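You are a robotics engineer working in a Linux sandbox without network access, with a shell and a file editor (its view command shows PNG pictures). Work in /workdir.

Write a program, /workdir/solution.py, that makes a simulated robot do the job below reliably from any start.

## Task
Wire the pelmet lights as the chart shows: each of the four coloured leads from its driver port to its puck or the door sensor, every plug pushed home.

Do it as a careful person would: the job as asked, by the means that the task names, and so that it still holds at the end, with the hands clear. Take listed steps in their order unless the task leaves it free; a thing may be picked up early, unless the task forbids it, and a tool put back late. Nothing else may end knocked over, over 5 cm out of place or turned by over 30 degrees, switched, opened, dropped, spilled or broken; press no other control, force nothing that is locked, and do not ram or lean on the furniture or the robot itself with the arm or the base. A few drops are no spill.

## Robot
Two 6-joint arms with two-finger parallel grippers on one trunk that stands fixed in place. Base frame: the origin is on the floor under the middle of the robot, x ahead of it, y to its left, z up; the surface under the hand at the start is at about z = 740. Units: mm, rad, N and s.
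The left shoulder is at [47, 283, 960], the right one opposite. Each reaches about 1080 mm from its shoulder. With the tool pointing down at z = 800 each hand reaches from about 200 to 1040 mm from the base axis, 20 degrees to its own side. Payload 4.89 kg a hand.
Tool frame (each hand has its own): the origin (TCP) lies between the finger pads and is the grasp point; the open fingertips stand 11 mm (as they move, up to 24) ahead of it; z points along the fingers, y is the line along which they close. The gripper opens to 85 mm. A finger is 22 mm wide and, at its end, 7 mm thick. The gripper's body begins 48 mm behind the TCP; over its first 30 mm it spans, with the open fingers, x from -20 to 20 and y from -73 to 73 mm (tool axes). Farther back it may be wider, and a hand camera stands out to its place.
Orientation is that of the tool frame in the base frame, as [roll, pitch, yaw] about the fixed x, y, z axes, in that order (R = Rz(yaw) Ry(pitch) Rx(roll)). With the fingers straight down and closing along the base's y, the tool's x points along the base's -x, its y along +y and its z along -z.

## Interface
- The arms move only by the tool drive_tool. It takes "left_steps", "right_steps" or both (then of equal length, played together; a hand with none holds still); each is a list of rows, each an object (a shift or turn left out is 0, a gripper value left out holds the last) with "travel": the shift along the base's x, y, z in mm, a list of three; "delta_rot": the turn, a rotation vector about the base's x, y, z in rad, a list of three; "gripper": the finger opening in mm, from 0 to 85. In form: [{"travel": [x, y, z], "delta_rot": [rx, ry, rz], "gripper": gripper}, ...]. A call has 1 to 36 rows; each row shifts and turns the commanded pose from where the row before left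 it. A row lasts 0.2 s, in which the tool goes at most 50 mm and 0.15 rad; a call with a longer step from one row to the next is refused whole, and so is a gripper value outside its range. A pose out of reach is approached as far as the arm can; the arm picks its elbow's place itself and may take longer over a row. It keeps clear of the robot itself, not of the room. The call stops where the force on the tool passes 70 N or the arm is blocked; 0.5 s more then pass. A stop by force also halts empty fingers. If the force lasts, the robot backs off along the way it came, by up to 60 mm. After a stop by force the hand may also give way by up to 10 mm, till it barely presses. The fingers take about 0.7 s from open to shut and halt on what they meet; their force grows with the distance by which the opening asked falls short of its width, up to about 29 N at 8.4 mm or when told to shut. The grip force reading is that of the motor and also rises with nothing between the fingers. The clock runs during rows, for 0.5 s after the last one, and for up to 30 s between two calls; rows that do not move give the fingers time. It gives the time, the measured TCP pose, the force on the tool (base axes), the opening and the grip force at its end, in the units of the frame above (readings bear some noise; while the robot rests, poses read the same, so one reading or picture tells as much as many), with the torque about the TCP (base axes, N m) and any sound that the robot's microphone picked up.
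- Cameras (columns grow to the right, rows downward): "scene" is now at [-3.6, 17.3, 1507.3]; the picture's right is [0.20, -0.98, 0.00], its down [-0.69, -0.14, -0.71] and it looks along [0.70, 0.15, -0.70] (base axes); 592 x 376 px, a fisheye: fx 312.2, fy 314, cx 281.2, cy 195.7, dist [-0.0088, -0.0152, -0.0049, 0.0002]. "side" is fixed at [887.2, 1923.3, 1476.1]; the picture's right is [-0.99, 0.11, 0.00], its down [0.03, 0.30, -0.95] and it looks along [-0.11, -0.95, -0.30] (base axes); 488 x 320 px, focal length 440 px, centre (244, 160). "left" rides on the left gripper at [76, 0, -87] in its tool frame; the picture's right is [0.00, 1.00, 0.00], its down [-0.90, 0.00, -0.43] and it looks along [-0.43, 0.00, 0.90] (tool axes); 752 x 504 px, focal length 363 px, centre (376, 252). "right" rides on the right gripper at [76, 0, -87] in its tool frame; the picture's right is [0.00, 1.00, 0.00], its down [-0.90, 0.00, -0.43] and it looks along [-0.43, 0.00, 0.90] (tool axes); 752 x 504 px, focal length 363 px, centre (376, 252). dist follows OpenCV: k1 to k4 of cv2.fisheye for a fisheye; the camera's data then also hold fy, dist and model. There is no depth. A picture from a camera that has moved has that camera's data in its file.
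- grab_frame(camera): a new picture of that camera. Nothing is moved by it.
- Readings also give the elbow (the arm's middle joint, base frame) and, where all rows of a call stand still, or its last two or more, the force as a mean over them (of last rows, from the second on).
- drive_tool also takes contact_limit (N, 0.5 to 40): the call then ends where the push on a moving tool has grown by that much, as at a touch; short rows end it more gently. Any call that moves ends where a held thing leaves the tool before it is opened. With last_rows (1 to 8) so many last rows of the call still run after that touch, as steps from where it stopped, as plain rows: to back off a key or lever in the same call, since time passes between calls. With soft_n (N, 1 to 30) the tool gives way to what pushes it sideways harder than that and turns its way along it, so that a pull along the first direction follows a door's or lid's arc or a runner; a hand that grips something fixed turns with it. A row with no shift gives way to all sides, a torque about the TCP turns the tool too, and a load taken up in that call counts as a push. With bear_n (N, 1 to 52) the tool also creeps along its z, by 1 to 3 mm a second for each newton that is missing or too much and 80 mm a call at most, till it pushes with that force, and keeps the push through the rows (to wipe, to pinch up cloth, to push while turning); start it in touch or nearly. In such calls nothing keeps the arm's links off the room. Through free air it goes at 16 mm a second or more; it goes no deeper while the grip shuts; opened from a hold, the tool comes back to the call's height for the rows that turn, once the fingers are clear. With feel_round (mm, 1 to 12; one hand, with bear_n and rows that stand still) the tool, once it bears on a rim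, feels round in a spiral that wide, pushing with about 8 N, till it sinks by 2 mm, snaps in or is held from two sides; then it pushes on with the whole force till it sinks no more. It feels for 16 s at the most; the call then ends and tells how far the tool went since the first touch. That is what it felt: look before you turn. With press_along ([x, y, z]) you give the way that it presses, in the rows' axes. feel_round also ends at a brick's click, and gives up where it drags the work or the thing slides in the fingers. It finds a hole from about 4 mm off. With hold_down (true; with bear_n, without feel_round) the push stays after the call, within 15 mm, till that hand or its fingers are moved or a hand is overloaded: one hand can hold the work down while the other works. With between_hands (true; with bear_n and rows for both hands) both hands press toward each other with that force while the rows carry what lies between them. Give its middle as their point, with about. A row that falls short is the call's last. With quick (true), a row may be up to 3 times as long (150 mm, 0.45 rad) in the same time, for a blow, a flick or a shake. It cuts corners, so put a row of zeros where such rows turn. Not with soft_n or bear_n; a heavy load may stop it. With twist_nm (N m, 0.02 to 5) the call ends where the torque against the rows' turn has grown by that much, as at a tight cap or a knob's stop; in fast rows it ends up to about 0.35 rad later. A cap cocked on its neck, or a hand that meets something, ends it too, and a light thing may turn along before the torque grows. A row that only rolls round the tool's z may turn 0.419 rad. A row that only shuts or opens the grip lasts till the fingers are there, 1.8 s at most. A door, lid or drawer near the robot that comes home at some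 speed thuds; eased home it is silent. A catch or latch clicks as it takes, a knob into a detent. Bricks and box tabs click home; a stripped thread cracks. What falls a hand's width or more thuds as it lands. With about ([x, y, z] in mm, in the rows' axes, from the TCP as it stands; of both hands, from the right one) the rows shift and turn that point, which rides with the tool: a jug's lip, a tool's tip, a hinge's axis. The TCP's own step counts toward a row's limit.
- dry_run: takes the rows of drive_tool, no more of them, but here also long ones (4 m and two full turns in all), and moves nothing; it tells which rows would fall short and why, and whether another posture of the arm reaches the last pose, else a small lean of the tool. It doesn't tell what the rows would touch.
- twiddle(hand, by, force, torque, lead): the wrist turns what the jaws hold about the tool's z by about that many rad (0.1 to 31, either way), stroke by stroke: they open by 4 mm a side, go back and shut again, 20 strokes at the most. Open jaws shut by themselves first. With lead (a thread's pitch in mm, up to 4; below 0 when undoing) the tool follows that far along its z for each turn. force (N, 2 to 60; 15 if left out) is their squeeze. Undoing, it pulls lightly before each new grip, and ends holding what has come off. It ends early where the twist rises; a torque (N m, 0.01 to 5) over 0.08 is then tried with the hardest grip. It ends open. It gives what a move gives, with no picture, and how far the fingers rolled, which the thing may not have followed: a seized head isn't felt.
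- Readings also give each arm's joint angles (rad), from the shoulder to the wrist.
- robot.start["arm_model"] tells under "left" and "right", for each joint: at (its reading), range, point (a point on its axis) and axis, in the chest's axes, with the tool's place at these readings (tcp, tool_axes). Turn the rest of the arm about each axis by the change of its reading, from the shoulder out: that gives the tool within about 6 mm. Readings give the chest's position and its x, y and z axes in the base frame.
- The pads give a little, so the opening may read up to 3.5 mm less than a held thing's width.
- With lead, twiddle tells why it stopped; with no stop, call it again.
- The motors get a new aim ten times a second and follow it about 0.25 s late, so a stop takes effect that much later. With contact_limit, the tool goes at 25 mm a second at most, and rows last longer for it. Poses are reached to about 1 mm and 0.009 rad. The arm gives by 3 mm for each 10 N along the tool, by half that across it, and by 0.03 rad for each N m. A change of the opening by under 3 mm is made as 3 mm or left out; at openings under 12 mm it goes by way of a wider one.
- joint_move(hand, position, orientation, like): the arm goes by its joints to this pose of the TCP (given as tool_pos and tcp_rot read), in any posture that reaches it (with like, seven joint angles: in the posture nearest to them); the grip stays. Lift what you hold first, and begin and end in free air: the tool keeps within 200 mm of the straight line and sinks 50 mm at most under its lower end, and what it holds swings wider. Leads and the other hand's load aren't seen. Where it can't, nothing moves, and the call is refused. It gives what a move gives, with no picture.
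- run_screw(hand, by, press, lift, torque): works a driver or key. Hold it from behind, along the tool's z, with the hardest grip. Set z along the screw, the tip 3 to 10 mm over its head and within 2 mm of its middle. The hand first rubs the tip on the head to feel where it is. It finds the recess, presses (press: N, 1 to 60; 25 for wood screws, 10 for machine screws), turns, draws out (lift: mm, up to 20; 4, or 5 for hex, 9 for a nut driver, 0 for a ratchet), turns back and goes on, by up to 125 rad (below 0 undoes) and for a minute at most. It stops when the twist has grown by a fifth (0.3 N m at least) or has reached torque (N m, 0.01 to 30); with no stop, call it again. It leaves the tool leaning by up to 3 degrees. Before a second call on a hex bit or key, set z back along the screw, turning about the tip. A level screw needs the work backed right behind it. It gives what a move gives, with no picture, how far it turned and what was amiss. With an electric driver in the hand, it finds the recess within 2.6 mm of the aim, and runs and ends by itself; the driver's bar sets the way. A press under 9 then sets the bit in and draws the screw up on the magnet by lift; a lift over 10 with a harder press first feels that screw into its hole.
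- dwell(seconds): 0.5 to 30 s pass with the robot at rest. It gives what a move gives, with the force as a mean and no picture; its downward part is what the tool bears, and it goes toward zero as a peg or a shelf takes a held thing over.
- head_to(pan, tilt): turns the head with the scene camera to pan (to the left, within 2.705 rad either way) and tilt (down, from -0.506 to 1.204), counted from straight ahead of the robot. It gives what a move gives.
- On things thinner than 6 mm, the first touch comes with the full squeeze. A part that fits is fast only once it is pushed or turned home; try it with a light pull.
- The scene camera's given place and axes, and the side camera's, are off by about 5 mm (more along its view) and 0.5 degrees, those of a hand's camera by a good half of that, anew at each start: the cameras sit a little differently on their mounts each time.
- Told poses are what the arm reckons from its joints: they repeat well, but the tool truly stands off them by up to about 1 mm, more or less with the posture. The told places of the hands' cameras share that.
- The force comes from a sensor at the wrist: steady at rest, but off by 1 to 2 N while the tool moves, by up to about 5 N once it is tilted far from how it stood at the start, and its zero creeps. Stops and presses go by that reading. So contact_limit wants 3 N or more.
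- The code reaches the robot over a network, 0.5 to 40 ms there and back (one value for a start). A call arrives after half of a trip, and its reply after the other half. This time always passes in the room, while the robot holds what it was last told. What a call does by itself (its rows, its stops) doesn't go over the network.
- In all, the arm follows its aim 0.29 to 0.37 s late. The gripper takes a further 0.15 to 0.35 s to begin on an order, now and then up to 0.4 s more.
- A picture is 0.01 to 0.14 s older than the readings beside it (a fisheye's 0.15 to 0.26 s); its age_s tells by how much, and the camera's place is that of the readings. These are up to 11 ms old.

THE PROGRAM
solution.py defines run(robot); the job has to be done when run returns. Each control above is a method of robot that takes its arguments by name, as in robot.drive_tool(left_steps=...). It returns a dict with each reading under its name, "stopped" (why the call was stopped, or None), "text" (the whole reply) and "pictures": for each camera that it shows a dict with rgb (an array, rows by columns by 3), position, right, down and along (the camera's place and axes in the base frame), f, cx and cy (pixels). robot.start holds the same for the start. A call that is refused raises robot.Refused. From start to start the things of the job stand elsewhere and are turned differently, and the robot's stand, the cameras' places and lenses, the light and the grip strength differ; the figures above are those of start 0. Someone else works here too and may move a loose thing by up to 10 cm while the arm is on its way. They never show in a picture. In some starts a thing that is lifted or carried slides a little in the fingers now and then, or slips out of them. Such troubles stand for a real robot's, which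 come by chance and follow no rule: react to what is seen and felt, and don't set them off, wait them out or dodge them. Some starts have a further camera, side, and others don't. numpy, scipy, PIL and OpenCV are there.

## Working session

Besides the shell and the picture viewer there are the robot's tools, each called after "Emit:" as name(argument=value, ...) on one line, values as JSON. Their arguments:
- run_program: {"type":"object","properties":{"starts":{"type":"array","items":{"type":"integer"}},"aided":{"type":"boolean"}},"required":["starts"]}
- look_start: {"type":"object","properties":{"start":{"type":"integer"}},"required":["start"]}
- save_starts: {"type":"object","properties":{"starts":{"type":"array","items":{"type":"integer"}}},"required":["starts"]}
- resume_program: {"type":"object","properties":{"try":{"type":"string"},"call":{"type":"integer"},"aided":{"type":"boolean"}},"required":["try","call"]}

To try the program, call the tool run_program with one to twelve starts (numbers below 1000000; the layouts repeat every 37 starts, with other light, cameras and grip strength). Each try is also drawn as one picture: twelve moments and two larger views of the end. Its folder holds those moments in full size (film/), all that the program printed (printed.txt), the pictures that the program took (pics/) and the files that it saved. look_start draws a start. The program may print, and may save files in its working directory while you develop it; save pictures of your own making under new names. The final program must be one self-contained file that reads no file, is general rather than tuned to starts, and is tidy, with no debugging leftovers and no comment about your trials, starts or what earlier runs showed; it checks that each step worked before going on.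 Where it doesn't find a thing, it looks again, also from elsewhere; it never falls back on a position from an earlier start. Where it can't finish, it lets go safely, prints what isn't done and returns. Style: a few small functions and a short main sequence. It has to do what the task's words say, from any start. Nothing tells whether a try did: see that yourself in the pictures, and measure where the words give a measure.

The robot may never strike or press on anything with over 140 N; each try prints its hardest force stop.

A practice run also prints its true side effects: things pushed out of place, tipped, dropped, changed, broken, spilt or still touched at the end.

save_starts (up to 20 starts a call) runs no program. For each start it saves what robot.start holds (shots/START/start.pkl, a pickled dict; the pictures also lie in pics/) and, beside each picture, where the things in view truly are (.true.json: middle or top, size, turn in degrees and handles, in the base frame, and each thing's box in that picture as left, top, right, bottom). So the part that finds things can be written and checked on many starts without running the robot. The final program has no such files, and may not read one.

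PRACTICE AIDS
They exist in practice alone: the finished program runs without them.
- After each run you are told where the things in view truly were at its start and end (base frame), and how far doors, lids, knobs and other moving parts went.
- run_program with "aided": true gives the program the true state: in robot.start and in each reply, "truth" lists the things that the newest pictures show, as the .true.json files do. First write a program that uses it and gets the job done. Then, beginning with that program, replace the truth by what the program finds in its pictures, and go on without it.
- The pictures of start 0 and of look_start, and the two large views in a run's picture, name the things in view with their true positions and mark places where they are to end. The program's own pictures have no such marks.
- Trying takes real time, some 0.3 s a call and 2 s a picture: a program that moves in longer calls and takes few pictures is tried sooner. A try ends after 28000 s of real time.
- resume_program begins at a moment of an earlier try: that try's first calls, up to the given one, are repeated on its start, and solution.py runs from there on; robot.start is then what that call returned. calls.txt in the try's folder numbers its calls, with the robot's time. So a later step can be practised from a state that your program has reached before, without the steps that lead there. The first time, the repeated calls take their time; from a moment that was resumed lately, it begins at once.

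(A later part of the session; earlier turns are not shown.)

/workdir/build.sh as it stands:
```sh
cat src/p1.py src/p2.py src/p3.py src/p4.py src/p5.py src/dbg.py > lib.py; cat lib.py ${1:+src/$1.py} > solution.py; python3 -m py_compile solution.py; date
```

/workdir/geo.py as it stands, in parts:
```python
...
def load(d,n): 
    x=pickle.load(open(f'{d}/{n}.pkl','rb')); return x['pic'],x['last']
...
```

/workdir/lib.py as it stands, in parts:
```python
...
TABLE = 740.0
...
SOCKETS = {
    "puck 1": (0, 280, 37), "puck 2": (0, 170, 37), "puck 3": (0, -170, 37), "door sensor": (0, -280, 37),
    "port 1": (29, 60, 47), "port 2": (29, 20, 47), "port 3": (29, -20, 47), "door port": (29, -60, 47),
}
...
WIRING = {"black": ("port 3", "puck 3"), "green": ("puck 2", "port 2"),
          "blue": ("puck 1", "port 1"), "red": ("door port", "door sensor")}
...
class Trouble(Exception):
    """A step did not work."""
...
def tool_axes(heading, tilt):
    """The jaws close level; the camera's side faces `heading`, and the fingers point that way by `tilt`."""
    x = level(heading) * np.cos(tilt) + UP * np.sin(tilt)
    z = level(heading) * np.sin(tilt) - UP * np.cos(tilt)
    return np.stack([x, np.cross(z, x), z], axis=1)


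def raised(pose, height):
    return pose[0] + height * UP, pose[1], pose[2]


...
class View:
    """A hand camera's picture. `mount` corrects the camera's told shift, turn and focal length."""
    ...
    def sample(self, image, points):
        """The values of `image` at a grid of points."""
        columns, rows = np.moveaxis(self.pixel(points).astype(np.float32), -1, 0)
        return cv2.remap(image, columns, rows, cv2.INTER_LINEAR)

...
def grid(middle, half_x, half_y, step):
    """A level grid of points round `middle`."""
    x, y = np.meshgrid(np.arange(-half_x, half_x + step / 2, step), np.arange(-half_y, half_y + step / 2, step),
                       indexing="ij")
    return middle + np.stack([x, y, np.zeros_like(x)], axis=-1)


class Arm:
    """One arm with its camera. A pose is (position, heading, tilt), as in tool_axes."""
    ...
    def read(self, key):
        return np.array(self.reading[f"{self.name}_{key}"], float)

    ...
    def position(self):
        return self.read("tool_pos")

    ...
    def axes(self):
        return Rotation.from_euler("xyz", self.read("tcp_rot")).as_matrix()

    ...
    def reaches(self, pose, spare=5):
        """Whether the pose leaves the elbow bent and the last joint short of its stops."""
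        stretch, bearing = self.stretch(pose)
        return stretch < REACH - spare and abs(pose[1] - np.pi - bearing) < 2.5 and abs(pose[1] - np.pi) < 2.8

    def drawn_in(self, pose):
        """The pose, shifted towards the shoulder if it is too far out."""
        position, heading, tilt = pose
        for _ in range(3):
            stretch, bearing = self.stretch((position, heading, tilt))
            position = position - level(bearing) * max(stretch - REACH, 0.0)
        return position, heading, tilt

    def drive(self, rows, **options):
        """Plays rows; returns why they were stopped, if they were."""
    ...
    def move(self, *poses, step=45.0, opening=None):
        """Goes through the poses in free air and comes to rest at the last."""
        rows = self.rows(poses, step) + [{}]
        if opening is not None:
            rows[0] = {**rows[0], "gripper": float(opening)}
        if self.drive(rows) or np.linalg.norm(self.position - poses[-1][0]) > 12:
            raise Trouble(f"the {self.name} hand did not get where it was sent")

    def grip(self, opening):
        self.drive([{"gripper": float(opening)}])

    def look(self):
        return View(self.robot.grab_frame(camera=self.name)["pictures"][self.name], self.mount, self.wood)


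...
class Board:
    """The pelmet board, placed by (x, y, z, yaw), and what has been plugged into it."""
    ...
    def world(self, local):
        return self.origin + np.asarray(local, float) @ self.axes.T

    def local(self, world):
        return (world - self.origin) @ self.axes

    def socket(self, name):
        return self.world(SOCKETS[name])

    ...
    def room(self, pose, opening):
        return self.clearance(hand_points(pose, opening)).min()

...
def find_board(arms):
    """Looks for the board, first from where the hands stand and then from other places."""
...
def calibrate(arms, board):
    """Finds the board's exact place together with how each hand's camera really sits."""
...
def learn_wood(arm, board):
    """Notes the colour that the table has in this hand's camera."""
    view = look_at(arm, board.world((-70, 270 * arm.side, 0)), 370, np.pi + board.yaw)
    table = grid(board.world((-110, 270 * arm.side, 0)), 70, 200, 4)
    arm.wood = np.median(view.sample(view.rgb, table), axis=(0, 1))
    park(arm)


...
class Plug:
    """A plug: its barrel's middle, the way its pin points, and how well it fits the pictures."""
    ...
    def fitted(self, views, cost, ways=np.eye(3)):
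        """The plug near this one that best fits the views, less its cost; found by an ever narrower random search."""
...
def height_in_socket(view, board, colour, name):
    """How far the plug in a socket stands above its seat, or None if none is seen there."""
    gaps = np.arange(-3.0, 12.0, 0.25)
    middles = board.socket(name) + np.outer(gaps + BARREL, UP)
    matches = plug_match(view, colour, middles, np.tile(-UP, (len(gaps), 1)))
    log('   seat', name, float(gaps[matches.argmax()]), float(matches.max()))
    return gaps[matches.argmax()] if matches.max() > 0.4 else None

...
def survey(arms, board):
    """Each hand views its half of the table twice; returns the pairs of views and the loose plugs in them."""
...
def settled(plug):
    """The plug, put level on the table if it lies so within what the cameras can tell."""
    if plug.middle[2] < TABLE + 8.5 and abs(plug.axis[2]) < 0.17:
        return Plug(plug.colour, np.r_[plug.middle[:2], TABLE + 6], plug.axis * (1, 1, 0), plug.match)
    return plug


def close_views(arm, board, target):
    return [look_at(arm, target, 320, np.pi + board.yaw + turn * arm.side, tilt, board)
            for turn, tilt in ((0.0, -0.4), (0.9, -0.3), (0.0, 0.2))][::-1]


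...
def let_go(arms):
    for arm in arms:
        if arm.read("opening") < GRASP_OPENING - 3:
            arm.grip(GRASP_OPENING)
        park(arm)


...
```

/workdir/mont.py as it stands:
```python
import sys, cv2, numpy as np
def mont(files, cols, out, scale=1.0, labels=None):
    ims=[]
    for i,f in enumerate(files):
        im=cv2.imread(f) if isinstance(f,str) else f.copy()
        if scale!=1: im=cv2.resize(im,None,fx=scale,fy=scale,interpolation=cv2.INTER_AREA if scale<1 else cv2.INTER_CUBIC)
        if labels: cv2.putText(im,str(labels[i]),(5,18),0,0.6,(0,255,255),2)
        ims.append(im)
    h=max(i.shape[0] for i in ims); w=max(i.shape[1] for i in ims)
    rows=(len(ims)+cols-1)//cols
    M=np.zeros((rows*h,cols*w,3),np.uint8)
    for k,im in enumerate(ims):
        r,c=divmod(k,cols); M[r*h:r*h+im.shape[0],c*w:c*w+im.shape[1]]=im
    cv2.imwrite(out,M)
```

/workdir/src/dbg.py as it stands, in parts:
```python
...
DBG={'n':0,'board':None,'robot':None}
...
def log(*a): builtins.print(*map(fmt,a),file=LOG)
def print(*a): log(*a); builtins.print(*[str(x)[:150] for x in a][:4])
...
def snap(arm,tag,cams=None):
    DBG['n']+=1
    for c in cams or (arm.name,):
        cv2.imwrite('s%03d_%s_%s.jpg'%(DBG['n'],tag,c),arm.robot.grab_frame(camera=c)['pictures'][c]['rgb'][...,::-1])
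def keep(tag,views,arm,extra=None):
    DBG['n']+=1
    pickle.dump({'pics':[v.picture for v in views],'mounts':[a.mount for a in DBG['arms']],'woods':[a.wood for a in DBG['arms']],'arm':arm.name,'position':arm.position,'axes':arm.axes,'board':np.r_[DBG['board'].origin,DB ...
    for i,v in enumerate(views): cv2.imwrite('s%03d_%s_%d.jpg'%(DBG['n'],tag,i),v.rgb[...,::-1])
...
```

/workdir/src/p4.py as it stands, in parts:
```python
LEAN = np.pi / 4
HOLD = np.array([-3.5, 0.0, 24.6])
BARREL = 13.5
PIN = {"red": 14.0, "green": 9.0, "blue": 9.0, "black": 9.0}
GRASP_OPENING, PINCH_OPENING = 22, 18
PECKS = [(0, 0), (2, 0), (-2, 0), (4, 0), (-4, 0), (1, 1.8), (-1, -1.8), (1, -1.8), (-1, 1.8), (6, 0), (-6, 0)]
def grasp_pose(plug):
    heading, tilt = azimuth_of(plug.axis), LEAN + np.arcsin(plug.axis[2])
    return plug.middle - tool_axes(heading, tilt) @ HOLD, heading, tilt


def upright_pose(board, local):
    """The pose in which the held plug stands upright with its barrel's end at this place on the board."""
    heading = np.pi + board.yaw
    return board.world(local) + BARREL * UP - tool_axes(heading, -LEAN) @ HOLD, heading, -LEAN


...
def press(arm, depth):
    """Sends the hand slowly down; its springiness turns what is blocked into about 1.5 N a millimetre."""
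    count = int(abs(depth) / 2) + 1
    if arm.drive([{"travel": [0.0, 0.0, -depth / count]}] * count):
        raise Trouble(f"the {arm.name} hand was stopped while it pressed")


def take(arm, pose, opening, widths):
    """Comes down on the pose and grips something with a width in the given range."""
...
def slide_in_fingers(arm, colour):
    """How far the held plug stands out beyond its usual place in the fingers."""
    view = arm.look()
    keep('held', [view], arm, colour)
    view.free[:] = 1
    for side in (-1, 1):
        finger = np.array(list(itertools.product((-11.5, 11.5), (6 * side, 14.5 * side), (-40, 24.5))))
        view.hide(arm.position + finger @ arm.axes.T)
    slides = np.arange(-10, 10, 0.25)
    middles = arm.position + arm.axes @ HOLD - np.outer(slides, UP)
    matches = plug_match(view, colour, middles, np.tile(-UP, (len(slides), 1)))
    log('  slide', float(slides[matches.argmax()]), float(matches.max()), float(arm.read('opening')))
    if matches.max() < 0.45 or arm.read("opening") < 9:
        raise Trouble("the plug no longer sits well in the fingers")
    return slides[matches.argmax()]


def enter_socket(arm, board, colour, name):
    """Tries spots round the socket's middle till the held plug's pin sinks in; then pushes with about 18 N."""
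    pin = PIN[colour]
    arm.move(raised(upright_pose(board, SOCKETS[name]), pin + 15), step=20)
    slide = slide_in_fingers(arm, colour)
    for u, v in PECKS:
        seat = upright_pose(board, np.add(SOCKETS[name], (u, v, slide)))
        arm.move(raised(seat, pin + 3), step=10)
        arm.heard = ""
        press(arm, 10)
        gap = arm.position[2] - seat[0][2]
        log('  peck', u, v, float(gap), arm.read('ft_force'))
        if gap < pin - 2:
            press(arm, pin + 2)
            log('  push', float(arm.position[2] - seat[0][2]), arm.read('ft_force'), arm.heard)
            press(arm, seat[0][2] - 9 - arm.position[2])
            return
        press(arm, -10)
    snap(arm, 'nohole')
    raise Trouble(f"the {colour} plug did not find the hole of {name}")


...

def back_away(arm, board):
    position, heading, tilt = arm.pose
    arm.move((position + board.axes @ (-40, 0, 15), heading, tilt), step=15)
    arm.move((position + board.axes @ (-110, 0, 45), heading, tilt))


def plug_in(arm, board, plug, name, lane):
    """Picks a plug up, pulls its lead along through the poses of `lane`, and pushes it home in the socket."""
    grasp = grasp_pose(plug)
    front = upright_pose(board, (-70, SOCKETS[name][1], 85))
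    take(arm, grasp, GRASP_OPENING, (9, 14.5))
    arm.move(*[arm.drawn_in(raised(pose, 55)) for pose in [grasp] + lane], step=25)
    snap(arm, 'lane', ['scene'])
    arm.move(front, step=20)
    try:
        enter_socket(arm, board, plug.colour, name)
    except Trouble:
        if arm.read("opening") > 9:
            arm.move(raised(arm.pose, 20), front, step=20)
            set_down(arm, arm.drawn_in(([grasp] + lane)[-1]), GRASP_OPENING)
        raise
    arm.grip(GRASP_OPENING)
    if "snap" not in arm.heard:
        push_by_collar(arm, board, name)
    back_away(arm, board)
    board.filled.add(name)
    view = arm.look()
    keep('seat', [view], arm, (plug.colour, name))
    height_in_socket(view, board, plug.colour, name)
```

View /workdir/viz/a.png

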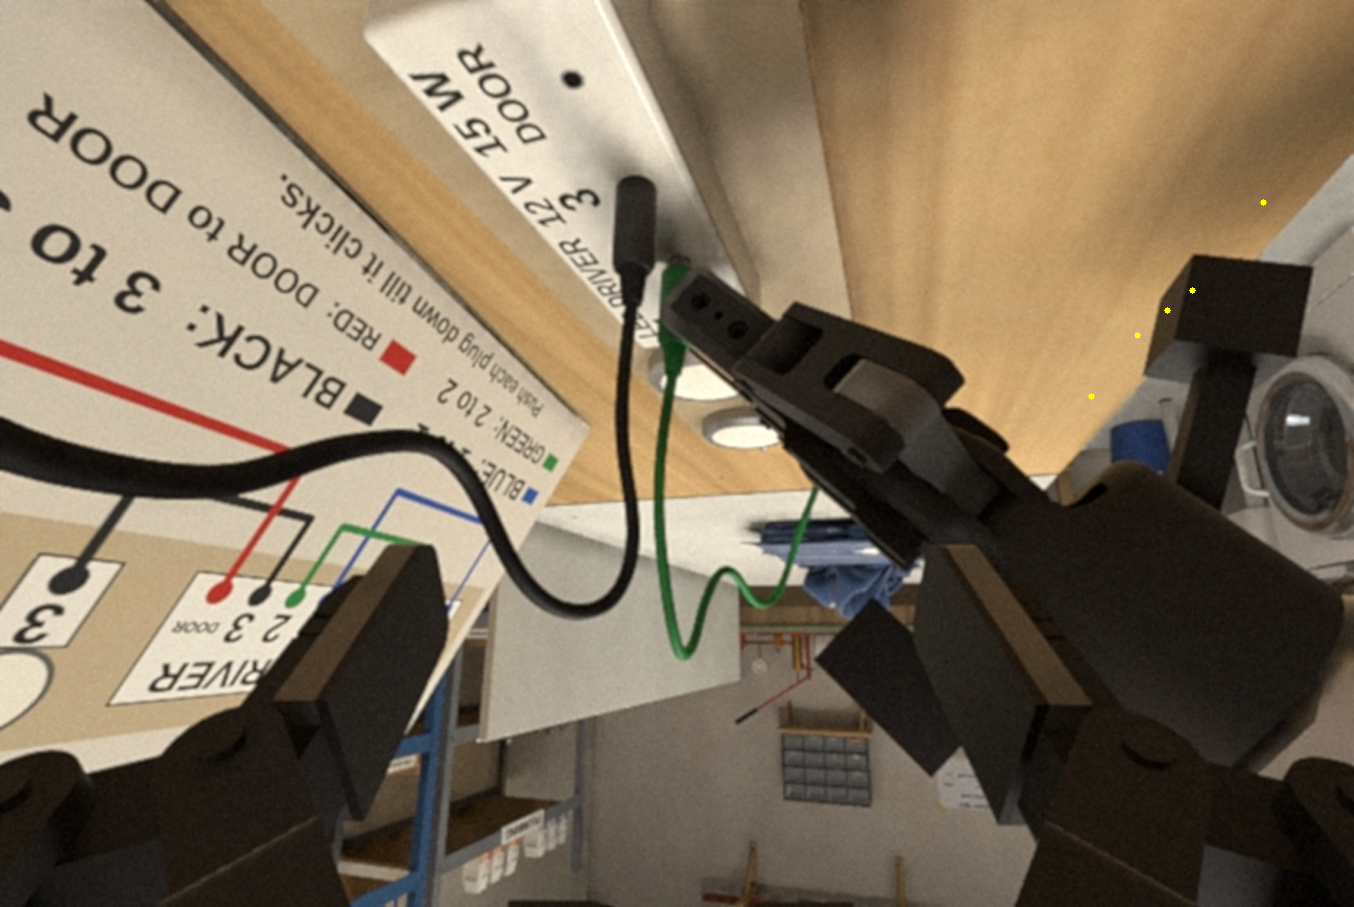

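```bash
cd /workdir; cat > top.py <<'E'
from lib import *
import glob,sys
from mont import mont
def top(pkl,k=0,half=(130,330),mid=None,step=1.0):
    d=pickle.load(open(pkl,'rb')); b=Board(d['board']); i=int(d['arm']=='right')
    v=View(d['pics'][k],d['mounts'][i]); side=1-2*i
    g=grid(b.world(mid or (-80,230*side,3)),*half,step)
    return v.sample(v.rgb,g)[::-1,::-1,::-1].copy()
def both(run,n):
    fs=sorted(glob.glob(f'runs/{run}/k*_survey.pkl'))
    l,r=top(fs[2*n],mid=(-75,280,3),half=(125,280)),top(fs[2*n+1],mid=(-75,-280,3),half=(125,280))
    return np.hstack([l,r])
if __name__=='__main__':
    ims=[];lab=[]
    for a in sys.argv[1:]:
        run,ns=a.split(':')
        for n in ns.split(','): ims.append(both(run,int(n))); lab.append(run+' '+n)
    mont(ims,1 if len(ims)<7 else 2,'viz/a.png',1.0 if len(ims)<7 else 0.75,lab)
E
python3 top.py 016_start72:0,1 016_start49:1,2 016_start62:0,2
```

```text
(no output)
```

View /workdir/viz/a.png

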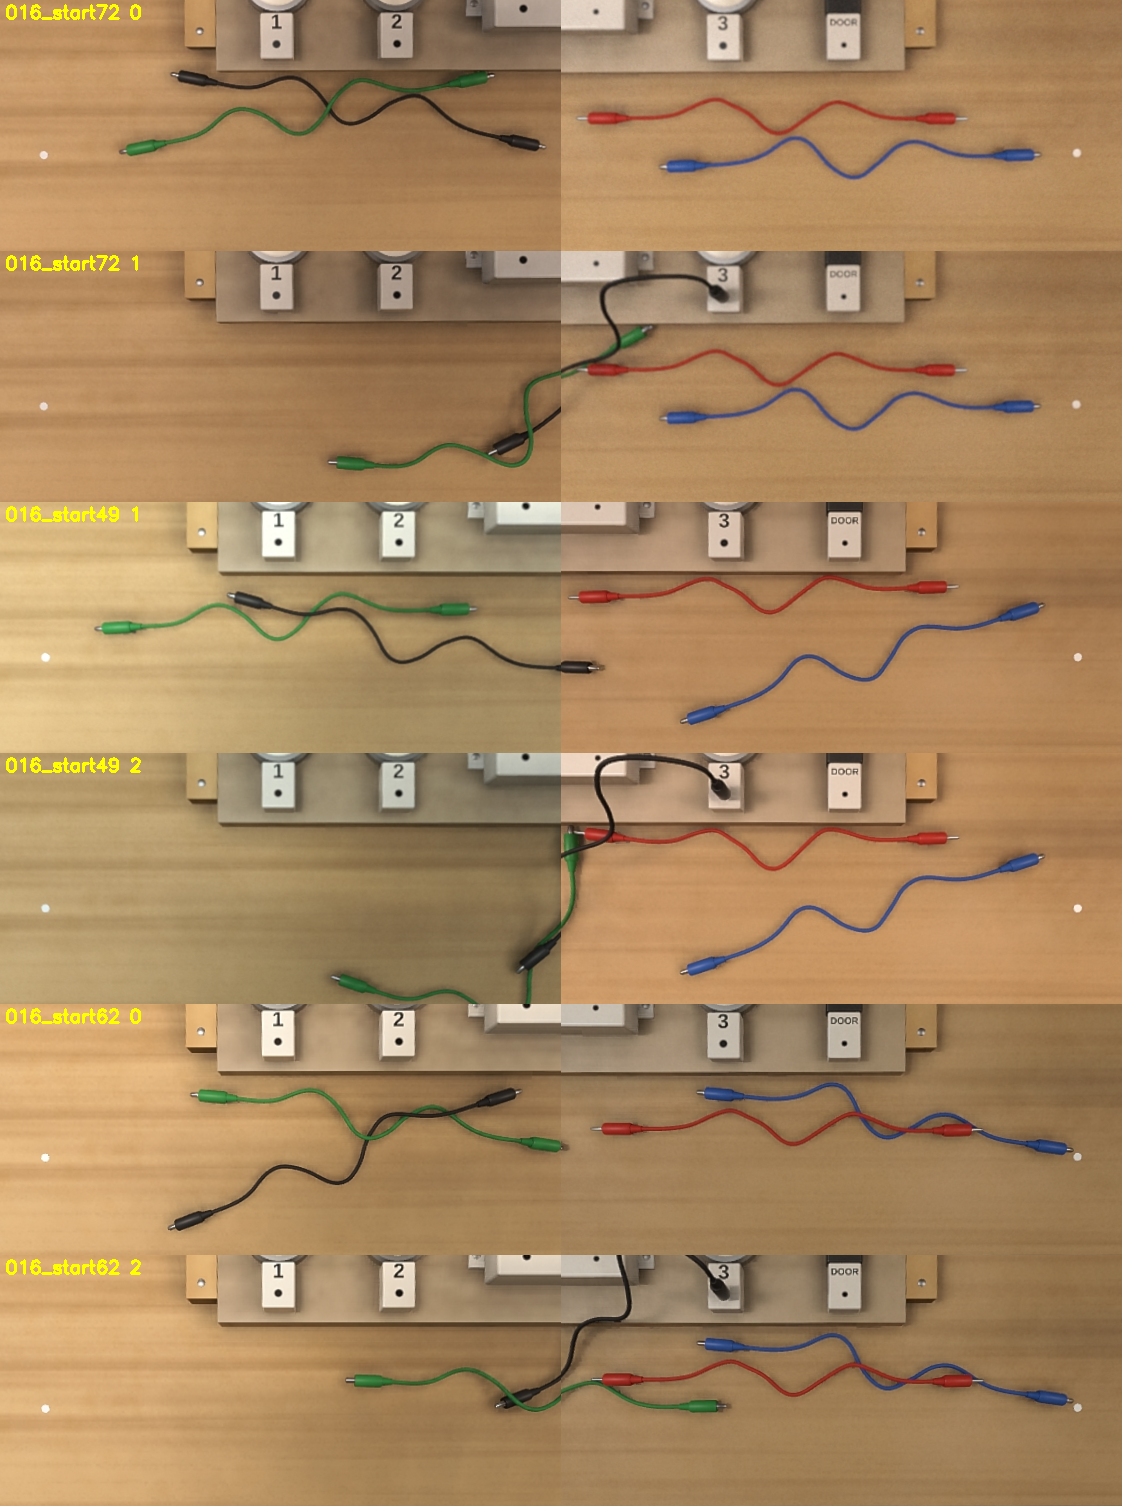

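```bash
cd /workdir; cat src/exp2.py; ls runs/014_start72 | tr '\n' ' '; sed -n '75,200p' runs/016_start49/log.txt | cut -c1-250 | grep -v "^T\|^grip\|^pinch" | head -20
```

```text
def run(robot):
    arms=[Arm(robot,'left'),Arm(robot,'right')]; DBG['arms']=arms
    board=find_board(arms)
    for a in arms: park(a)
    board=calibrate(arms,board); DBG['board']=board
    for a in arms: learn_wood(a,board)
    for colour,names in WIRING.items():
      for k in range(2):
        plugs=survey(arms,board,colour); log(colour,k,plugs)
        opts=[]
        for p in plugs:
            q=Plug(colour,np.r_[p.middle[:2],max(p.middle[2],TABLE+6)],p.axis*(1,1,p.middle[2]>TABLE+9))
            name=names[0 if p.axis[1]>0 else 1]
            if name in board.filled: name=[n for n in names if n not in board.filled][0]
            v=SOCKETS[name][1]; y=board.local(p.middle)[1]
            arm=arms[0 if (v if abs(v)>100 else y)>0 else 1]
            pose=grasp_pose(q)
            if board.clearance(hand_points(pose,24)).min()>-1.5 and arm.reaches(pose): opts.append((abs(v)<100,name,arm,p))
        if not opts: log('no grasp'); break
        _,name,arm,p=min(opts,key=lambda o:o[0]); other=arms[arm is arms[0]]
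        log('do',name,arm.name,p)
        try:
            held=pick(arm,board,p)
            pos,h,t=arm.pose; v=SOCKETS[name][1]
            if k==0:
                s=np.sign(p.axis[1]); hd=np.pi-s*np.pi/2
                arm.move((pos+50*UP,h,t),arm.drawn_in((pos+240*UP,h,t)),step=25); snap(arm,'up',['scene'])
                arm.move(arm.drawn_in((board.world((-130,v+10*s,260)),hd,LEAN)),step=25); arm.drive([{}]*5); snap(arm,'hang',['scene'])
                arm.move((board.world((-130,v+110*s,110)),hd,LEAN),step=20); snap(arm,'lane',['scene'])
            else:
                arm.move((pos+70*UP,h,t),step=30)
            arm.move(over_socket(board,held,board.world((-70,v,47)),45),over_socket(board,held,board.socket(name),PIN[colour]+15),step=20)
            push(arm,other,board,held,name)
            park(arm); snap(arm,'done',['scene'])
        except Trouble as e:
            log('TROUBLE',e); arm.grip(24); park(arm); park(other); return
    print('time',arms[0].reading['time'])
calls.txt film film.png k005_held.pkl k006_held.pkl k007_held.pkl k008_held.pkl k009_held.pkl k010_held.pkl pics printed.txt s001_hover_left.jpg s002_up_scene.jpg s003_hang_scene.jpg s004_lane_scene.jpg s005_held_0.jpg s005_held_1.jpg s006_held_0.jpg s006_held_1.jpg s007_held_0.jpg s007_held_1.jpg s008_held_0.jpg s008_held_1.jpg s009_held_0.jpg s009_held_1.jpg s010_held_0.jpg s010_held_1.jpg solution.py JOB blue port 1 second -24
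close left blue(-121.2,106.9,6.7 az201 p3 m0.87) crowd 0 room 1.97 [833.50 939.22]
lay blue(-115.0,105.0,6.5 az270 p-0 m0.00) 4.58
JOB blue port 1 second -5
close left blue(-115.1,94.4,6.0 az208 p0 m0.86) crowd 74 room 1.97 [826.34 940.39]
lay blue(-100.0,105.0,6.5 az270 p-0 m0.00) 4.81
JOB blue port 1 second -38
close left blue(-140.4,146.4,5.9 az190 p1 m0.83) crowd 0 room 1.97 [826.30 932.57]
lay blue(-115.0,120.0,6.5 az270 p-0 m0.00) 7.41
JOB blue port 1 second -19
close left blue(-121.6,106.8,7.3 az203 p3 m0.88) crowd 0 room 1.97 [829.31 939.72]
lay blue(-115.0,105.0,6.5 az270 p-0 m0.00) 4.65
JOB blue port 1 second -2
close left blue(-115.8,93.7,6.3 az209 p-0 m0.85) crowd 45 room 1.97 [822.45 939.72]
lay blue(-100.0,105.0,6.5 az270 p-0 m0.00) 5.15
JOB blue port 1 second -8
close left blue(-121.3,109.8,6.3 az204 p1 m0.85) crowd 0 room 1.97 [825.96 942.11]
lay blue(-115.0,105.0,6.5 az270 p-0 m0.00) 4.77
JOB blue port 1 second -4
close left blue(-114.4,95.3,6.5 az208 p0 m0.85) crowd 18 room 1.97 [824.89 941.65]
```

```bash
cd /workdir; python3 - <<'E'
import re
s=open('src/p4.py').read()
s=s.replace('''LEAN = np.pi / 4
HOLD = np.array([-3.5, 0.0, 24.6])''','''LEAN = np.pi / 6
UPRIGHT = LEAN - np.pi / 2
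HOLD = np.array([-1.0, 0.0, 24.25])''')
s=s.replace("tool_axes(heading, -LEAN) @ HOLD, heading, -LEAN","tool_axes(heading, UPRIGHT) @ HOLD, heading, UPRIGHT")
a=s.index('def enter_socket'); b=s.index('def back_away')
s=s[:a]+'''def bear(arm, zero, force):
    """Presses down, or eases off, till the hand bears that force or a plug clicks."""
    for _ in range(3):
        missing = force - (arm.read("ft_force")[2] - zero)
        if abs(missing) < 2 or (missing > 0 and "snap" in arm.heard):
            return
        press(arm, missing / 1.6)
        log('    bear', force, float(arm.position[2]), arm.read('ft_force')[2] - zero, arm.heard)


def push_home(arm, board, name, zero, forces):
    """Pushes the gripped plug, and rocks it about its pin in case it leans; returns whether it clicked."""
    for force in forces:
        bear(arm, zero, force)
        for turn in (-0.06, -0.06, 0.18, 0.06, -0.12):
            if "snap" not in arm.heard:
                count = round(abs(turn) / 0.03)
                arm.drive([{"delta_rot": (board.axes[:, 1] * turn / count).tolist()}] * count,
                          about=(board.socket(name) - arm.position).tolist())
                log('    rock', turn, float(arm.position[2]), arm.read('ft_force')[2] - zero, arm.heard)
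    bear(arm, zero, 0)
    return "snap" in arm.heard


def enter_socket(arm, board, colour, name):
    """Tries spots round the socket's middle till the held plug's pin sinks in; then pushes it."""
    pin = PIN[colour]
    arm.move(raised(upright_pose(board, SOCKETS[name]), pin + 15), step=20)
    slide = slide_in_fingers(arm, colour)
    for u, v in PECKS:
        seat = upright_pose(board, np.add(SOCKETS[name], (u, v, slide)))
        arm.move(raised(seat, pin + 3), step=10)
        arm.heard, zero = "", arm.read("ft_force")[2]
        press(arm, 10)
        gap = arm.position[2] - seat[0][2]
        log('  peck', u, v, float(gap), arm.read('ft_force'), 'seat z', float(seat[0][2]))
        if gap < pin - 2:
            return push_home(arm, board, name, zero, [18])
        press(arm, -10)
    snap(arm, 'nohole')
    raise Trouble(f"the {colour} plug did not find the hole of {name}")


def push_by_collar(arm, board, name, gap):
    """Grips a plug that stands in its socket by the collar, behind its barrel, where it can be pushed harder."""
    arm.move(upright_pose(board, np.add(SOCKETS[name], (6, 0, 22 + gap))), step=10)
    arm.heard, zero = "", arm.read("ft_force")[2]
    arm.grip(0)
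    log('  collar', float(arm.read('opening')))
    push_home(arm, board, name, zero, [24, 34, 46])
    arm.grip(GRASP_OPENING)


'''+s[b:]
s=s.replace('''        enter_socket(arm, board, plug.colour, name)
''','''        clicked = enter_socket(arm, board, plug.colour, name)
''').replace('''    if "snap" not in arm.heard:
        push_by_collar(arm, board, name)''','''    if not clicked:
        push_by_collar(arm, board, name, 4.5)''').replace("matches.max() < 0.45 or","matches.max() < 0.25 or")
open('src/p4.py','w').write(s)
s=open('src/dbg.py').read()
s=s.replace("def keep(","""def truth(reply):
    b=DBG['board']; return [(t['name'].split()[0],b.local(np.array(t['centre'])).round(0),t.get('yaw'),t.get('tilt')) for t in reply.get('truth') or [] if t['name'].endswith('plug')]
def tlog(robot,tag,colours,cams=('scene',)):
    for c in cams:
        r=robot.grab_frame(camera=c); DBG['n']+=1
        cv2.imwrite('s%03d_%s_%s.jpg'%(DBG['n'],tag,c),r['pictures'][c]['rgb'][...,::-1])
        log('   true',tag,*['%s%s y%s t%s'%t for t in truth(r) if t[0] in colours])
def _look(self):
    r=self.robot.grab_frame(camera=self.name); DBG['truth']=r.get('truth')
    return View(r['pictures'][self.name],self.mount,self.wood)
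Arm.look=_look
def keep(""").replace("{'pics':","{'truth':DBG.get('truth'),'pics':")
open('src/dbg.py','w').write(s)
E
cat > src/exp5.py <<'E'
def run(robot):
    arms=[Arm(robot,'left'),Arm(robot,'right')]
    board=find_board(arms); let_go(arms); board=calibrate(arms,board); DBG.update(arms=arms,board=board)
    for arm in arms: learn_wood(arm,board)
    for colour,way,cols in (('green',1,('green','black')),('red',-1,('red','blue'))):
        pairs,plugs=survey(arms,board); log(plugs)
        mine=sorted([p for p in plugs if p.colour==colour],key=lambda p:-way*p.middle[1])
        if len(mine)<2: continue
        plug,tail=mine[0],board.local(mine[1].middle); arm=arms[way<0]; name=WIRING[colour][way<0]
        views=close_views(arm,board,plug.middle); keep('close',views,arm,plug); plug=settled(plug.fitted(views,slope_cost)); g=grasp_pose(plug)
        log(plug,board.room(g,22),arm.reaches(g))
        if board.room(g,22)<0 or not arm.reaches(g): continue
        h=np.pi+board.yaw-way*np.pi/2
        def hang(u,v,z): return arm.drawn_in((board.world((u,v,z))-tool_axes(h,UPRIGHT)@HOLD,h,UPRIGHT))
        try:
            take(arm,g,22,(9,14.5))
            arm.move(arm.drawn_in(raised(g,40)),hang(-110,tail[1]+way*150,190),step=20); tlog(robot,'z190',cols)
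            for z in (240,290):
                arm.move(hang(-110,tail[1]+way*120,z),step=20); tlog(robot,'z%d'%z,cols)
            v=SOCKETS[name][1]-way*235
            arm.move(hang(-110,v+way*110,290),step=25); tlog(robot,'over',cols)
            arm.move(hang(-110,v+way*110,200),step=20); tlog(robot,'down',cols)
            arm.move(hang(-100,v+way*200,120),step=20); tlog(robot,'laid',cols)
            arm.move(upright_pose(board,(-70,SOCKETS[name][1],85)),step=20); tlog(robot,'front',cols)
            ok=enter_socket(arm,board,colour,name); arm.grip(22)
            if not ok: push_by_collar(arm,board,name,4.5)
            back_away(arm,board); board.filled.add(name); view=arm.look(); keep('seat',[view],arm,(colour,name)); height_in_socket(view,board,colour,name)
        except Trouble as e: print('Trouble',e)
        let_go(arms); tlog(robot,'done',cols)
    pairs,plugs=survey(arms,board); log(plugs)
E
sh build.sh exp5
```

```text
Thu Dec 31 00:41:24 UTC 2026
```

Emit:
run_program(starts=[62,72,49], aided=true)

```text
start 62: the program ran to its end; ended at 154 s after 84 calls; force stops 0; side effects: none; picture: runs/021_start62/film.png
truly, at the start (base frame, mm): blue lighting lead middle [812.0, -433.0, 743.0]; blue lead plug middle [833.0, -269.0, 746.0], turned -6.0 degrees; blue lead plug middle [780.0, -596.0, 746.0], turned 171.0 degrees; green lighting lead middle [812.0, 73.0, 744.0]; green lead plug middle [783.0, -91.0, 746.0], turned -9.0 degrees; green lead plug middle [830.0, 236.0, 746.0], turned 175.0 degrees; black lighting lead middle [772.0, 108.0, 744.0]; black lead plug middle [708.0, 259.0, 746.0], turned 20.0 degrees; red lighting lead middle [802.0, -336.0, 744.0]; red lead plug middle [799.0, -166.0, 746.0],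 turned 0.0 degrees
truly, at the end (base frame, mm): blue lighting lead middle [812.0, -433.0, 743.0]; blue lead plug middle [833.0, -269.0, 746.0], turned -5.0 degrees; blue lead plug middle [780.0, -596.0, 746.0], turned 171.0 degrees; green lighting lead middle [812.0, 73.0, 744.0]; green lead plug middle [783.0, -91.0, 746.0], turned -9.0 degrees; green lead plug middle [830.0, 236.0, 746.0], turned 175.0 degrees; black lighting lead middle [772.0, 108.0, 744.0]; black lead plug middle [829.0, -47.0, 747.0], turned -139.0 degrees; black lead plug middle [708.0, 259.0, 746.0], turned 20.0 degrees; red lighting lead middle [802.0, -336.0, 744.0]; red lead plug middle [799.0, -166.0, 746.0], turned 0.0 degrees; red lead plug middle [797.0, -505.0, 747.0], turned -157.0 degrees
Trouble the fingers came down on something

start 72: the program ran to its end; ended at 238 s after 157 calls; force stops 0; side effects: none; picture: runs/021_start72/film.png
truly, at the start (base frame, mm): blue lighting lead middle [668.0, -348.0, 743.0]; blue lead plug middle [660.0, -182.0, 746.0], turned 1.0 degrees; blue lead plug middle [669.0, -515.0, 746.0], turned -178.0 degrees; green lighting lead middle [715.0, 193.0, 744.0]; green lead plug middle [743.0, 29.0, 746.0], turned 12.0 degrees; green lead plug middle [678.0, 355.0, 746.0], turned -169.0 degrees; black lighting lead middle [720.0, 140.0, 743.0]; black lead plug middle [681.0, -22.0, 746.0], turned 168.0 degrees; black lead plug middle [746.0, 305.0, 746.0], turned -12.0 degrees; red lighting lead middle [710.0, -272.0, 743.0]; red lead plug middle [708.0, -103.0, 746.0], turned -1.0 degrees; red lead plug middle [705.0, -440.0, 746.0], turned 180.0 degrees
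truly, at the end (base frame, mm): blue lighting lead middle [668.0, -348.0, 743.0]; blue lead plug middle [660.0, -182.0, 746.0], turned 2.0 degrees; blue lead plug middle [669.0, -515.0, 746.0], turned -178.0 degrees; green lighting lead middle [758.0, 48.0, 778.0]; green lead plug middle [652.0, -62.0, 747.0], turned -47.0 degrees; green lead plug middle [774.0, 110.0, 790.0], turned -6.0 degrees; black lighting lead middle [719.0, 141.0, 743.0]; black lead plug middle [680.0, -22.0, 746.0], turned 167.0 degrees; black lead plug middle [746.0, 305.0, 746.0], turned -12.0 degrees; red lighting lead middle [795.0, -276.0, 802.0]; red lead plug middle [689.0, -201.0, 750.0], turned -99.0 degrees; red lead plug middle [774.0, -340.0, 788.0], turned -176.0 degrees

start 49: the program ran to its end; ended at 220 s after 141 calls; force stops 0; side effects: none; picture: runs/021_start49/film.png
truly, at the start (base frame, mm): blue lighting lead middle [768.0, -359.0, 743.0]; blue lead plug middle [712.0, -202.0, 746.0], turned 18.0 degrees; green lighting lead middle [813.0, 216.0, 743.0]; green lead plug middle [818.0, 49.0, 746.0], turned 179.0 degrees; green lead plug middle [799.0, 381.0, 746.0], turned 3.0 degrees; black lighting lead middle [810.0, 146.0, 744.0]; black lead plug middle [767.0, -17.0, 746.0], turned 169.0 degrees; black lead plug middle [834.0, 310.0, 746.0], turned -7.0 degrees; red lighting lead middle [836.0, -262.0, 743.0]; red lead plug middle [829.0, -93.0, 746.0], turned 2.0 degrees; red lead plug middle [839.0, -430.0, 746.0], turned -178.0 degrees
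truly, at the end (base frame, mm): blue lighting lead middle [768.0, -359.0, 743.0]; blue lead plug middle [712.0, -202.0, 746.0], turned 18.0 degrees; blue lead plug middle [815.0, -518.0, 746.0], turned -162.0 degrees; green lighting lead middle [892.0, 61.0, 781.0]; green lead plug middle [811.0, -56.0, 748.0], turned -8.0 degrees; green lead plug middle [874.0, 110.0, 791.0], turned 7.0 degrees; black lighting lead middle [822.0, 116.0, 748.0]; black lead plug middle [780.0, -46.0, 746.0], turned -22.0 degrees; black lead plug middle [846.0, 280.0, 746.0], turned 180.0 degrees; red lighting lead middle [888.0, -277.0, 802.0]; red lead plug middle [780.0, -193.0, 750.0], turned -106.0 degrees; red lead plug middle [874.0, -340.0, 788.0], turned 176.0 degrees
```

```bash
cd /workdir; for s in 62 72 49; do echo == $s; grep -v "^\[" runs/021_start$s/log.txt | cut -c1-250; done
```

```text
== 62
green(-43.0,346.0,5.7 az84 p0 m0.97) -4.18 True
red(-76.1,-393.8,5.7 az270 p-0 m0.96) 1.40 True
Trouble the fingers came down on something
true done blue[ -41. -159.    6.] y-5.0 t90 blue[ -94. -486.    6.] y171.0 t90 red[-75. -56.   6.] y0.0 t90 red[ -77. -395.    7.] y-157.0 t88
== 72
green(-95.1,415.2,6.1 az101 p0 m0.93) 1.75 True
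grip 12.50 [-0.2  0.3  0.1] [-0.9  1.3 -1.2]
true z190 green[-36.  65.  19.] y-40.0 t38 green[-110.  240.  191.] y-94.0 t1 black[-93.  38.   6.] y167.0 t90
true z240 green[-63. 114.  23.] y-42.0 t8 green[-109.  211.  241.] y-94.0 t0 black[-93.  38.   6.] y168.0 t90
true z290 green[-89. 148.  42.] y-39.0 t1 green[-110.  210.  291.] y-94.0 t1 black[-93.  38.   6.] y168.0 t90
true over green[-79. -43.  47.] y-38.0 t7 green[-110.   45.  291.] y-94.0 t0 black[-93.  38.   6.] y168.0 t90
true down green[-106.   22.   13.] y-16.0 t60 green[-110.   45.  201.] y-94.0 t1 black[-93.  38.   6.] y168.0 t90
true laid green[-135.   12.    7.] y-79.0 t86 green[-100.  136.  120.] y-94.0 t1 black[-94.  38.   6.] y167.0 t90
true front green[-126.   -4.    7.] y-50.0 t87 green[-70. 169.  99.] y-5.0 t0 black[-94.  38.   6.] y167.0 t90
slide -2.00 0.58 12.50
peck 0 0 5.35 [-2.9  0.5  8.4] seat z 799.65
bear 18 800.20 10.90 snap
bear 0 800.40 -1.00 snap
seat puck 2 0.25 0.88
true done green[-122.   -2.    7.] y-47.0 t85 green[  1. 169.  50.] y-6.0 t1 black[-94.  38.   6.] y167.0 t90 black[-27. 364.   6.] y-12.0 t90
red(-69.6,-377.0,6.1 az270 p0 m0.97) 1.75 True
grip 12.50 [-0.  -0.3  0.2] [-1.   0.7  2.1]
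true z190 blue[-115. -122.    6.] y1.0 t90 blue[-107. -455.    6.] y-178.0 t90 red[-70. -15.  21.] y-122.0 t36 red[-110. -194.  187.] y-90.0 t2
true z240 blue[-115. -122.    6.] y1.0 t90 blue[-107. -455.    6.] y-178.0 t90 red[-78. -53.  25.] y-125.0 t11 red[-111. -164.  237.] y-89.0 t1
true z290 blue[-115. -122.    6.] y1.0 t90 blue[-107. -455.    6.] y-178.0 t90 red[-81. -70.  54.] y-130.0 t8 red[-111. -165.  287.] y-89.0 t1
true over blue[-115. -122.    6.] y1.0 t90 blue[-107. -455.    6.] y-178.0 t90 red[-80. -60.  52.] y-131.0 t9 red[-110. -155.  287.] y-90.0 t2
true down blue[-115. -122.    6.] y2.0 t90 blue[-107. -455.    6.] y-178.0 t90 red[ -93. -127.   13.] y-151.0 t61 red[-111. -155.  197.] y-89.0 t1
true laid blue[-115. -122.    6.] y2.0 t90 blue[-107. -455.    6.] y-178.0 t90 red[ -83. -140.    8.] y-94.0 t83 red[-100. -244.  118.] y-90.0 t1
true front blue[-115. -122.    6.] y2.0 t90 blue[-107. -455.    6.] y-178.0 t90 red[ -85. -141.    9.] y-94.0 t72 red[ -69. -280.   96.] y-179.0 t1
slide 0.25 0.58 12.50
peck 0 0 13.50 [-3.8 -0.5 10.4] seat z 801.90
peck 2 0 13.60 [-3.7 -0.1 12.2] seat z 801.90
peck -2 0 9.70 [-1.  -2.4  3.8] seat z 801.90
bear 18 806.80 13.50 
bear 18 806.10 16.80 
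rock -0.06 804.30 17.60 
rock -0.06 803.00 17.30 
rock 0.18 806.40 15.00 
rock 0.06 807.40 15.00 
rock -0.12 805.00 14.40 
bear 0 805.30 -1.10 
collar 7.90
bear 24 824.60 23.40 snap
bear 0 825.00 -2.70 snap
seat door sensor 0.00 0.97
true done blue[-115. -122.    6.] y2.0 t90 red[ -86. -142.   10.] y-99.0 t69 red[  -1. -281.   48.] y-176.0 t1
== 49
green(-75.7,440.4,6.4 az93 p0 m0.93) 2.01 True
grip 12.40 [ 0.2 -0.4  0.1] [ 0.7 -1.5 -0.4]
true z190 green[-46. 104.  11.] y-3.0 t67 green[-110.  257.  189.] y-85.0 t1 black[-95.  38.   8.] y-12.0 t80
true z240 green[-48. 121.  18.] y-7.0 t43 green[-110.  228.  238.] y-85.0 t1 black[-95.  37.  11.] y-9.0 t67
true z290 green[-80. 163.  40.] y-28.0 t2 green[-110.  228.  289.] y-85.0 t1 black[-95.  15.   6.] y-22.0 t90
true over green[-87.  10.  34.] y-25.0 t5 green[-111.   45.  288.] y-85.0 t1 black[-94.  14.   6.] y-22.0 t90
true down green[-72. -11.  16.] y-15.0 t51 green[-110.   45.  198.] y-85.0 t1 black[-94.  14.   6.] y-22.0 t90
true laid green[-65.   7.   8.] y-56.0 t80 green[-100.  135.  118.] y-85.0 t1 black[-94.  14.   6.] y-22.0 t90
true front green[-64.   6.   8.] y-48.0 t83 green[-69. 170.  97.] y5.0 t1 black[-94.  14.   6.] y-22.0 t90
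slide 1.25 0.62 12.40
peck 0 0 5.45 [ 4.3 -4.   6.4] seat z 802.65
bear 18 803.20 10.50 snap
bear 0 803.50 -1.00 snap
seat puck 2 1.25 0.95
true done green[-62.   4.   8.] y-14.0 t82 green[  0. 170.  51.] y7.0 t2 black[-94.  14.   6.] y-22.0 t90 black[-28. 340.   6.] y180.0 t90
red(-34.7,-368.5,6.4 az272 p0 m0.99) 2.01 True
grip 12.40 [0.4 0.2 0.1] [-1.1 -0.9  0.9]
true z190 blue[ -58. -458.    6.] y-162.0 t90 red[-51. -11.  20.] y-118.0 t39 red[-109. -188.  189.] y-94.0 t0
true z240 blue[ -58. -458.    6.] y-162.0 t90 red[-73. -60.  25.] y-118.0 t8 red[-109. -158.  239.] y-94.0 t0
true z290 blue[ -58. -458.    6.] y-162.0 t90 red[-79. -73.  51.] y-122.0 t7 red[-110. -158.  287.] y-94.0 t0
true over blue[ -58. -458.    6.] y-162.0 t90 red[-80. -75.  50.] y-121.0 t7 red[-109. -156.  288.] y-94.0 t1
true down blue[ -58. -458.    6.] y-162.0 t90 red[ -99. -117.   15.] y-126.0 t55 red[-110. -156.  199.] y-94.0 t0
true laid blue[ -58. -458.    6.] y-162.0 t90 red[ -89. -131.    7.] y-94.0 t84 red[ -99. -246.  118.] y-94.0 t1
true front blue[ -58. -458.    6.] y-162.0 t90 red[ -92. -132.    9.] y-98.0 t72 red[ -71. -281.   95.] y176.0 t1
slide -1.25 0.72 12.40
peck 0 0 9.65 [2.5 2.6 4.1] seat z 800.15
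bear 18 805.30 11.40 
bear 18 800.70 11.40 snap
bear 0 801.00 -1.70 snap
seat door sensor 0.25 0.91
true done blue[ -58. -458.    6.] y-162.0 t90 red[ -93. -133.   10.] y-106.0 t69 red[   1. -280.   48.] y176.0 t1
```

```bash
cd /workdir; python3 top.py 021_start72:2 021_start49:2; cat > t8.py <<'E'
from lib import *
import lib,glob
lib.log=lambda *a: builtins.print(*map(fmt,a))
def load(f):
    d=pickle.load(open(f,'rb')); b=Board(d['board']); b.filled=d['filled']; DBG['board']=b; i=int(d['arm']=='right')
    return d,b,[View(p,d['mounts'][i],d['woods'][i]) for p in d['pics']]
if __name__=='__main__':
  for f in sorted(glob.glob('runs/016_start[07]*/k*_close.pkl'))+sorted(glob.glob('runs/016_start62/k*_close.pkl'))[:8]+sorted(glob.glob('runs/021*/k*_close.pkl')):
    d,b,vs=load(f); e=d['extra']; p=Plug(e['colour'],e['middle'],e['axis']); free=p.fitted(vs,slope_cost)
    flat=Plug(p.colour,np.r_[free.middle[:2],TABLE+6],free.axis*(1,1,0)).fitted(vs,slope_cost,np.diag([1,1,0]))
    tr=[np.array(t['centre']) for t in d.get('truth') or [] if t['name']==p.colour+' lead plug']
    tr=[b.local(t) for t in tr if np.linalg.norm(t-free.middle)<20]
    lib.log(f[5:21],d['arm'][0],free,flat,*tr)
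E
python3 t8.py
```

```text
016_start0/k003_ r black(-133.0,34.2,4.4 az278 p-0 m0.93) black(-133.7,34.4,6.5 az278 p0 m0.88)
016_start0/k010_ r black(-94.4,41.4,6.7 az135 p3 m0.88) black(-94.6,41.5,6.5 az135 p0 m0.87)
016_start0/k017_ l green(-62.7,57.1,7.3 az273 p2 m0.84) green(-62.4,57.2,6.5 az274 p0 m0.83)
016_start0/k024_ l green(-82.1,222.7,8.7 az139 p-8 m0.82) green(-81.8,223.7,6.5 az143 p0 m0.63)
016_start0/k028_ l green(-99.0,221.9,7.7 az144 p-3 m0.80) green(-98.7,222.2,6.5 az145 p0 m0.80)
016_start0/k032_ l green(-72.1,236.3,8.4 az134 p-7 m0.86) green(-72.2,237.2,6.5 az137 p0 m0.75)
016_start0/k036_ l green(-79.6,240.8,8.8 az134 p-1 m0.82) green(-79.5,241.7,6.5 az134 p0 m0.74)
016_start0/k040_ l green(-97.6,236.8,8.7 az135 p-1 m0.84) green(-97.2,237.6,6.5 az136 p0 m0.77)
016_start0/k047_ r blue(-131.4,-101.9,6.8 az84 p3 m0.88) blue(-131.3,-102.0,6.5 az83 p0 m0.88)
016_start0/k054_ l blue(-79.5,63.3,10.8 az231 p-15 m0.87) blue(-78.0,64.9,6.5 az231 p0 m0.48)
016_start0/k061_ r red(-80.7,-120.2,8.4 az110 p0 m0.97) red(-80.1,-120.6,6.5 az110 p0 m0.92)
016_start0/k065_ r red(-101.3,-100.1,8.3 az94 p-0 m0.89) red(-100.7,-100.3,6.5 az95 p0 m0.80)
016_start0/k072_ r red(-70.2,-296.5,10.0 az234 p-16 m0.97) red(-69.5,-298.1,6.5 az224 p0 m0.54)
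016_start72/k003 l black(-93.9,39.5,6.9 az258 p1 m0.88) black(-93.9,38.9,6.0 az258 p0 m0.86)
016_start72/k010 r black(-141.3,53.7,8.2 az122 p-7 m0.52) black(-141.8,54.7,6.0 az122 p0 m0.37)
016_start72/k014 r black(-132.7,20.3,6.1 az148 p2 m0.78) black(-132.7,20.3,6.0 az148 p0 m0.78)
016_start72/k021 l green(-168.7,223.8,7.0 az96 p-0 m0.94) green(-168.3,223.9,6.0 az95 p0 m0.91)
016_start72/k028 r green(-40.1,-43.4,10.6 az239 p-19 m0.92) green(-38.7,-45.2,6.0 az227 p0 m0.43)
016_start72/k032 l green(-128.1,1.1,8.6 az209 p0 m0.88) green(-128.2,1.0,6.0 az209 p0 m0.78)
016_start72/k039 r blue(-114.2,-122.1,6.5 az92 p1 m0.81) blue(-114.0,-122.1,6.0 az91 p0 m0.80)
016_start72/k045 l blue(-100.2,72.1,7.3 az280 p2 m0.91) blue(-100.0,72.2,6.0 az280 p0 m0.87)
016_start72/k052 l blue(-96.7,261.8,9.2 az164 p-12 m0.84) blue(-95.9,262.2,6.0 az165 p0 m0.55)
016_start72/k058 l blue(-96.8,263.2,10.0 az169 p-18 m0.84) blue(-96.2,263.3,6.0 az169 p0 m0.47)
016_start72/k064 r red(-66.5,-44.8,6.4 az91 p2 m0.94) red(-66.3,-44.9,6.0 az91 p0 m0.92)
016_start72/k071 r red(-83.8,-265.8,10.2 az229 p-19 m0.94) red(-83.1,-267.7,6.0 az218 p0 m0.50)
016_start72/k078 l blue(-94.7,263.8,11.4 az169 p-20 m0.90) blue(-94.8,264.3,6.0 az170 p0 m0.47)
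016_start62/k003 r black(-43.8,62.8,6.5 az289 p0 m0.91) black(-43.4,62.6,5.6 az288 p0 m0.91)
016_start62/k007 r black(-131.7,-36.3,5.6 az271 p0 m0.87) black(-131.7,-36.3,5.6 az271 p0 m0.87)
016_start62/k014 r black(-93.7,46.1,7.8 az112 p1 m0.61) black(-92.9,45.3,5.6 az112 p0 m0.60)
016_start62/k018 r black(-165.8,-63.9,8.0 az179 p1 m0.91) black(-165.9,-64.2,5.6 az179 p0 m0.83)
016_start62/k025 r green(-78.4,191.2,7.8 az84 p0 m0.89) green(-77.3,191.7,5.6 az84 p0 m0.84)
016_start62/k032 r green(-97.9,-46.7,8.3 az226 p0 m0.90) green(-97.7,-47.8,5.6 az226 p0 m0.86)
016_start62/k036 r green(-95.1,-44.0,8.2 az223 p0 m0.88) green(-94.5,-44.7,5.6 az223 p0 m0.87)
016_start62/k040 r green(-138.4,-4.6,8.7 az206 p2 m0.88) green(-138.5,-5.6,5.6 az206 p0 m0.84)
021_start49/k003 l green(-75.7,440.4,5.9 az93 p0 m0.93) green(-75.9,440.3,6.4 az93 p0 m0.93) [-75.2 441.2   6.4]
021_start49/k017 r red(-34.7,-368.5,6.0 az272 p0 m0.99) red(-34.8,-368.5,6.4 az273 p0 m0.99) [ -34.  -369.7    6.4]
021_start62/k003 l green(-43.0,346.0,5.7 az84 p0 m0.97) green(-43.0,346.0,5.7 az84 p0 m0.97) [-44.2 346.2   5.7]
021_start62/k006 r red(-76.1,-393.8,7.0 az270 p-0 m0.96) red(-75.7,-394.0,5.7 az271 p0 m0.94) [ -77.4 -394.7    6.7]
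021_start72/k003 l green(-95.1,415.2,7.2 az101 p0 m0.93) green(-94.9,415.4,6.1 az101 p0 m0.89) [-94.3 414.5   6.1]
021_start72/k017 r red(-69.6,-377.0,6.4 az270 p0 m0.97) red(-69.5,-377.0,6.1 az271 p0 m0.97) [ -70.9 -380.6    6.1]
```

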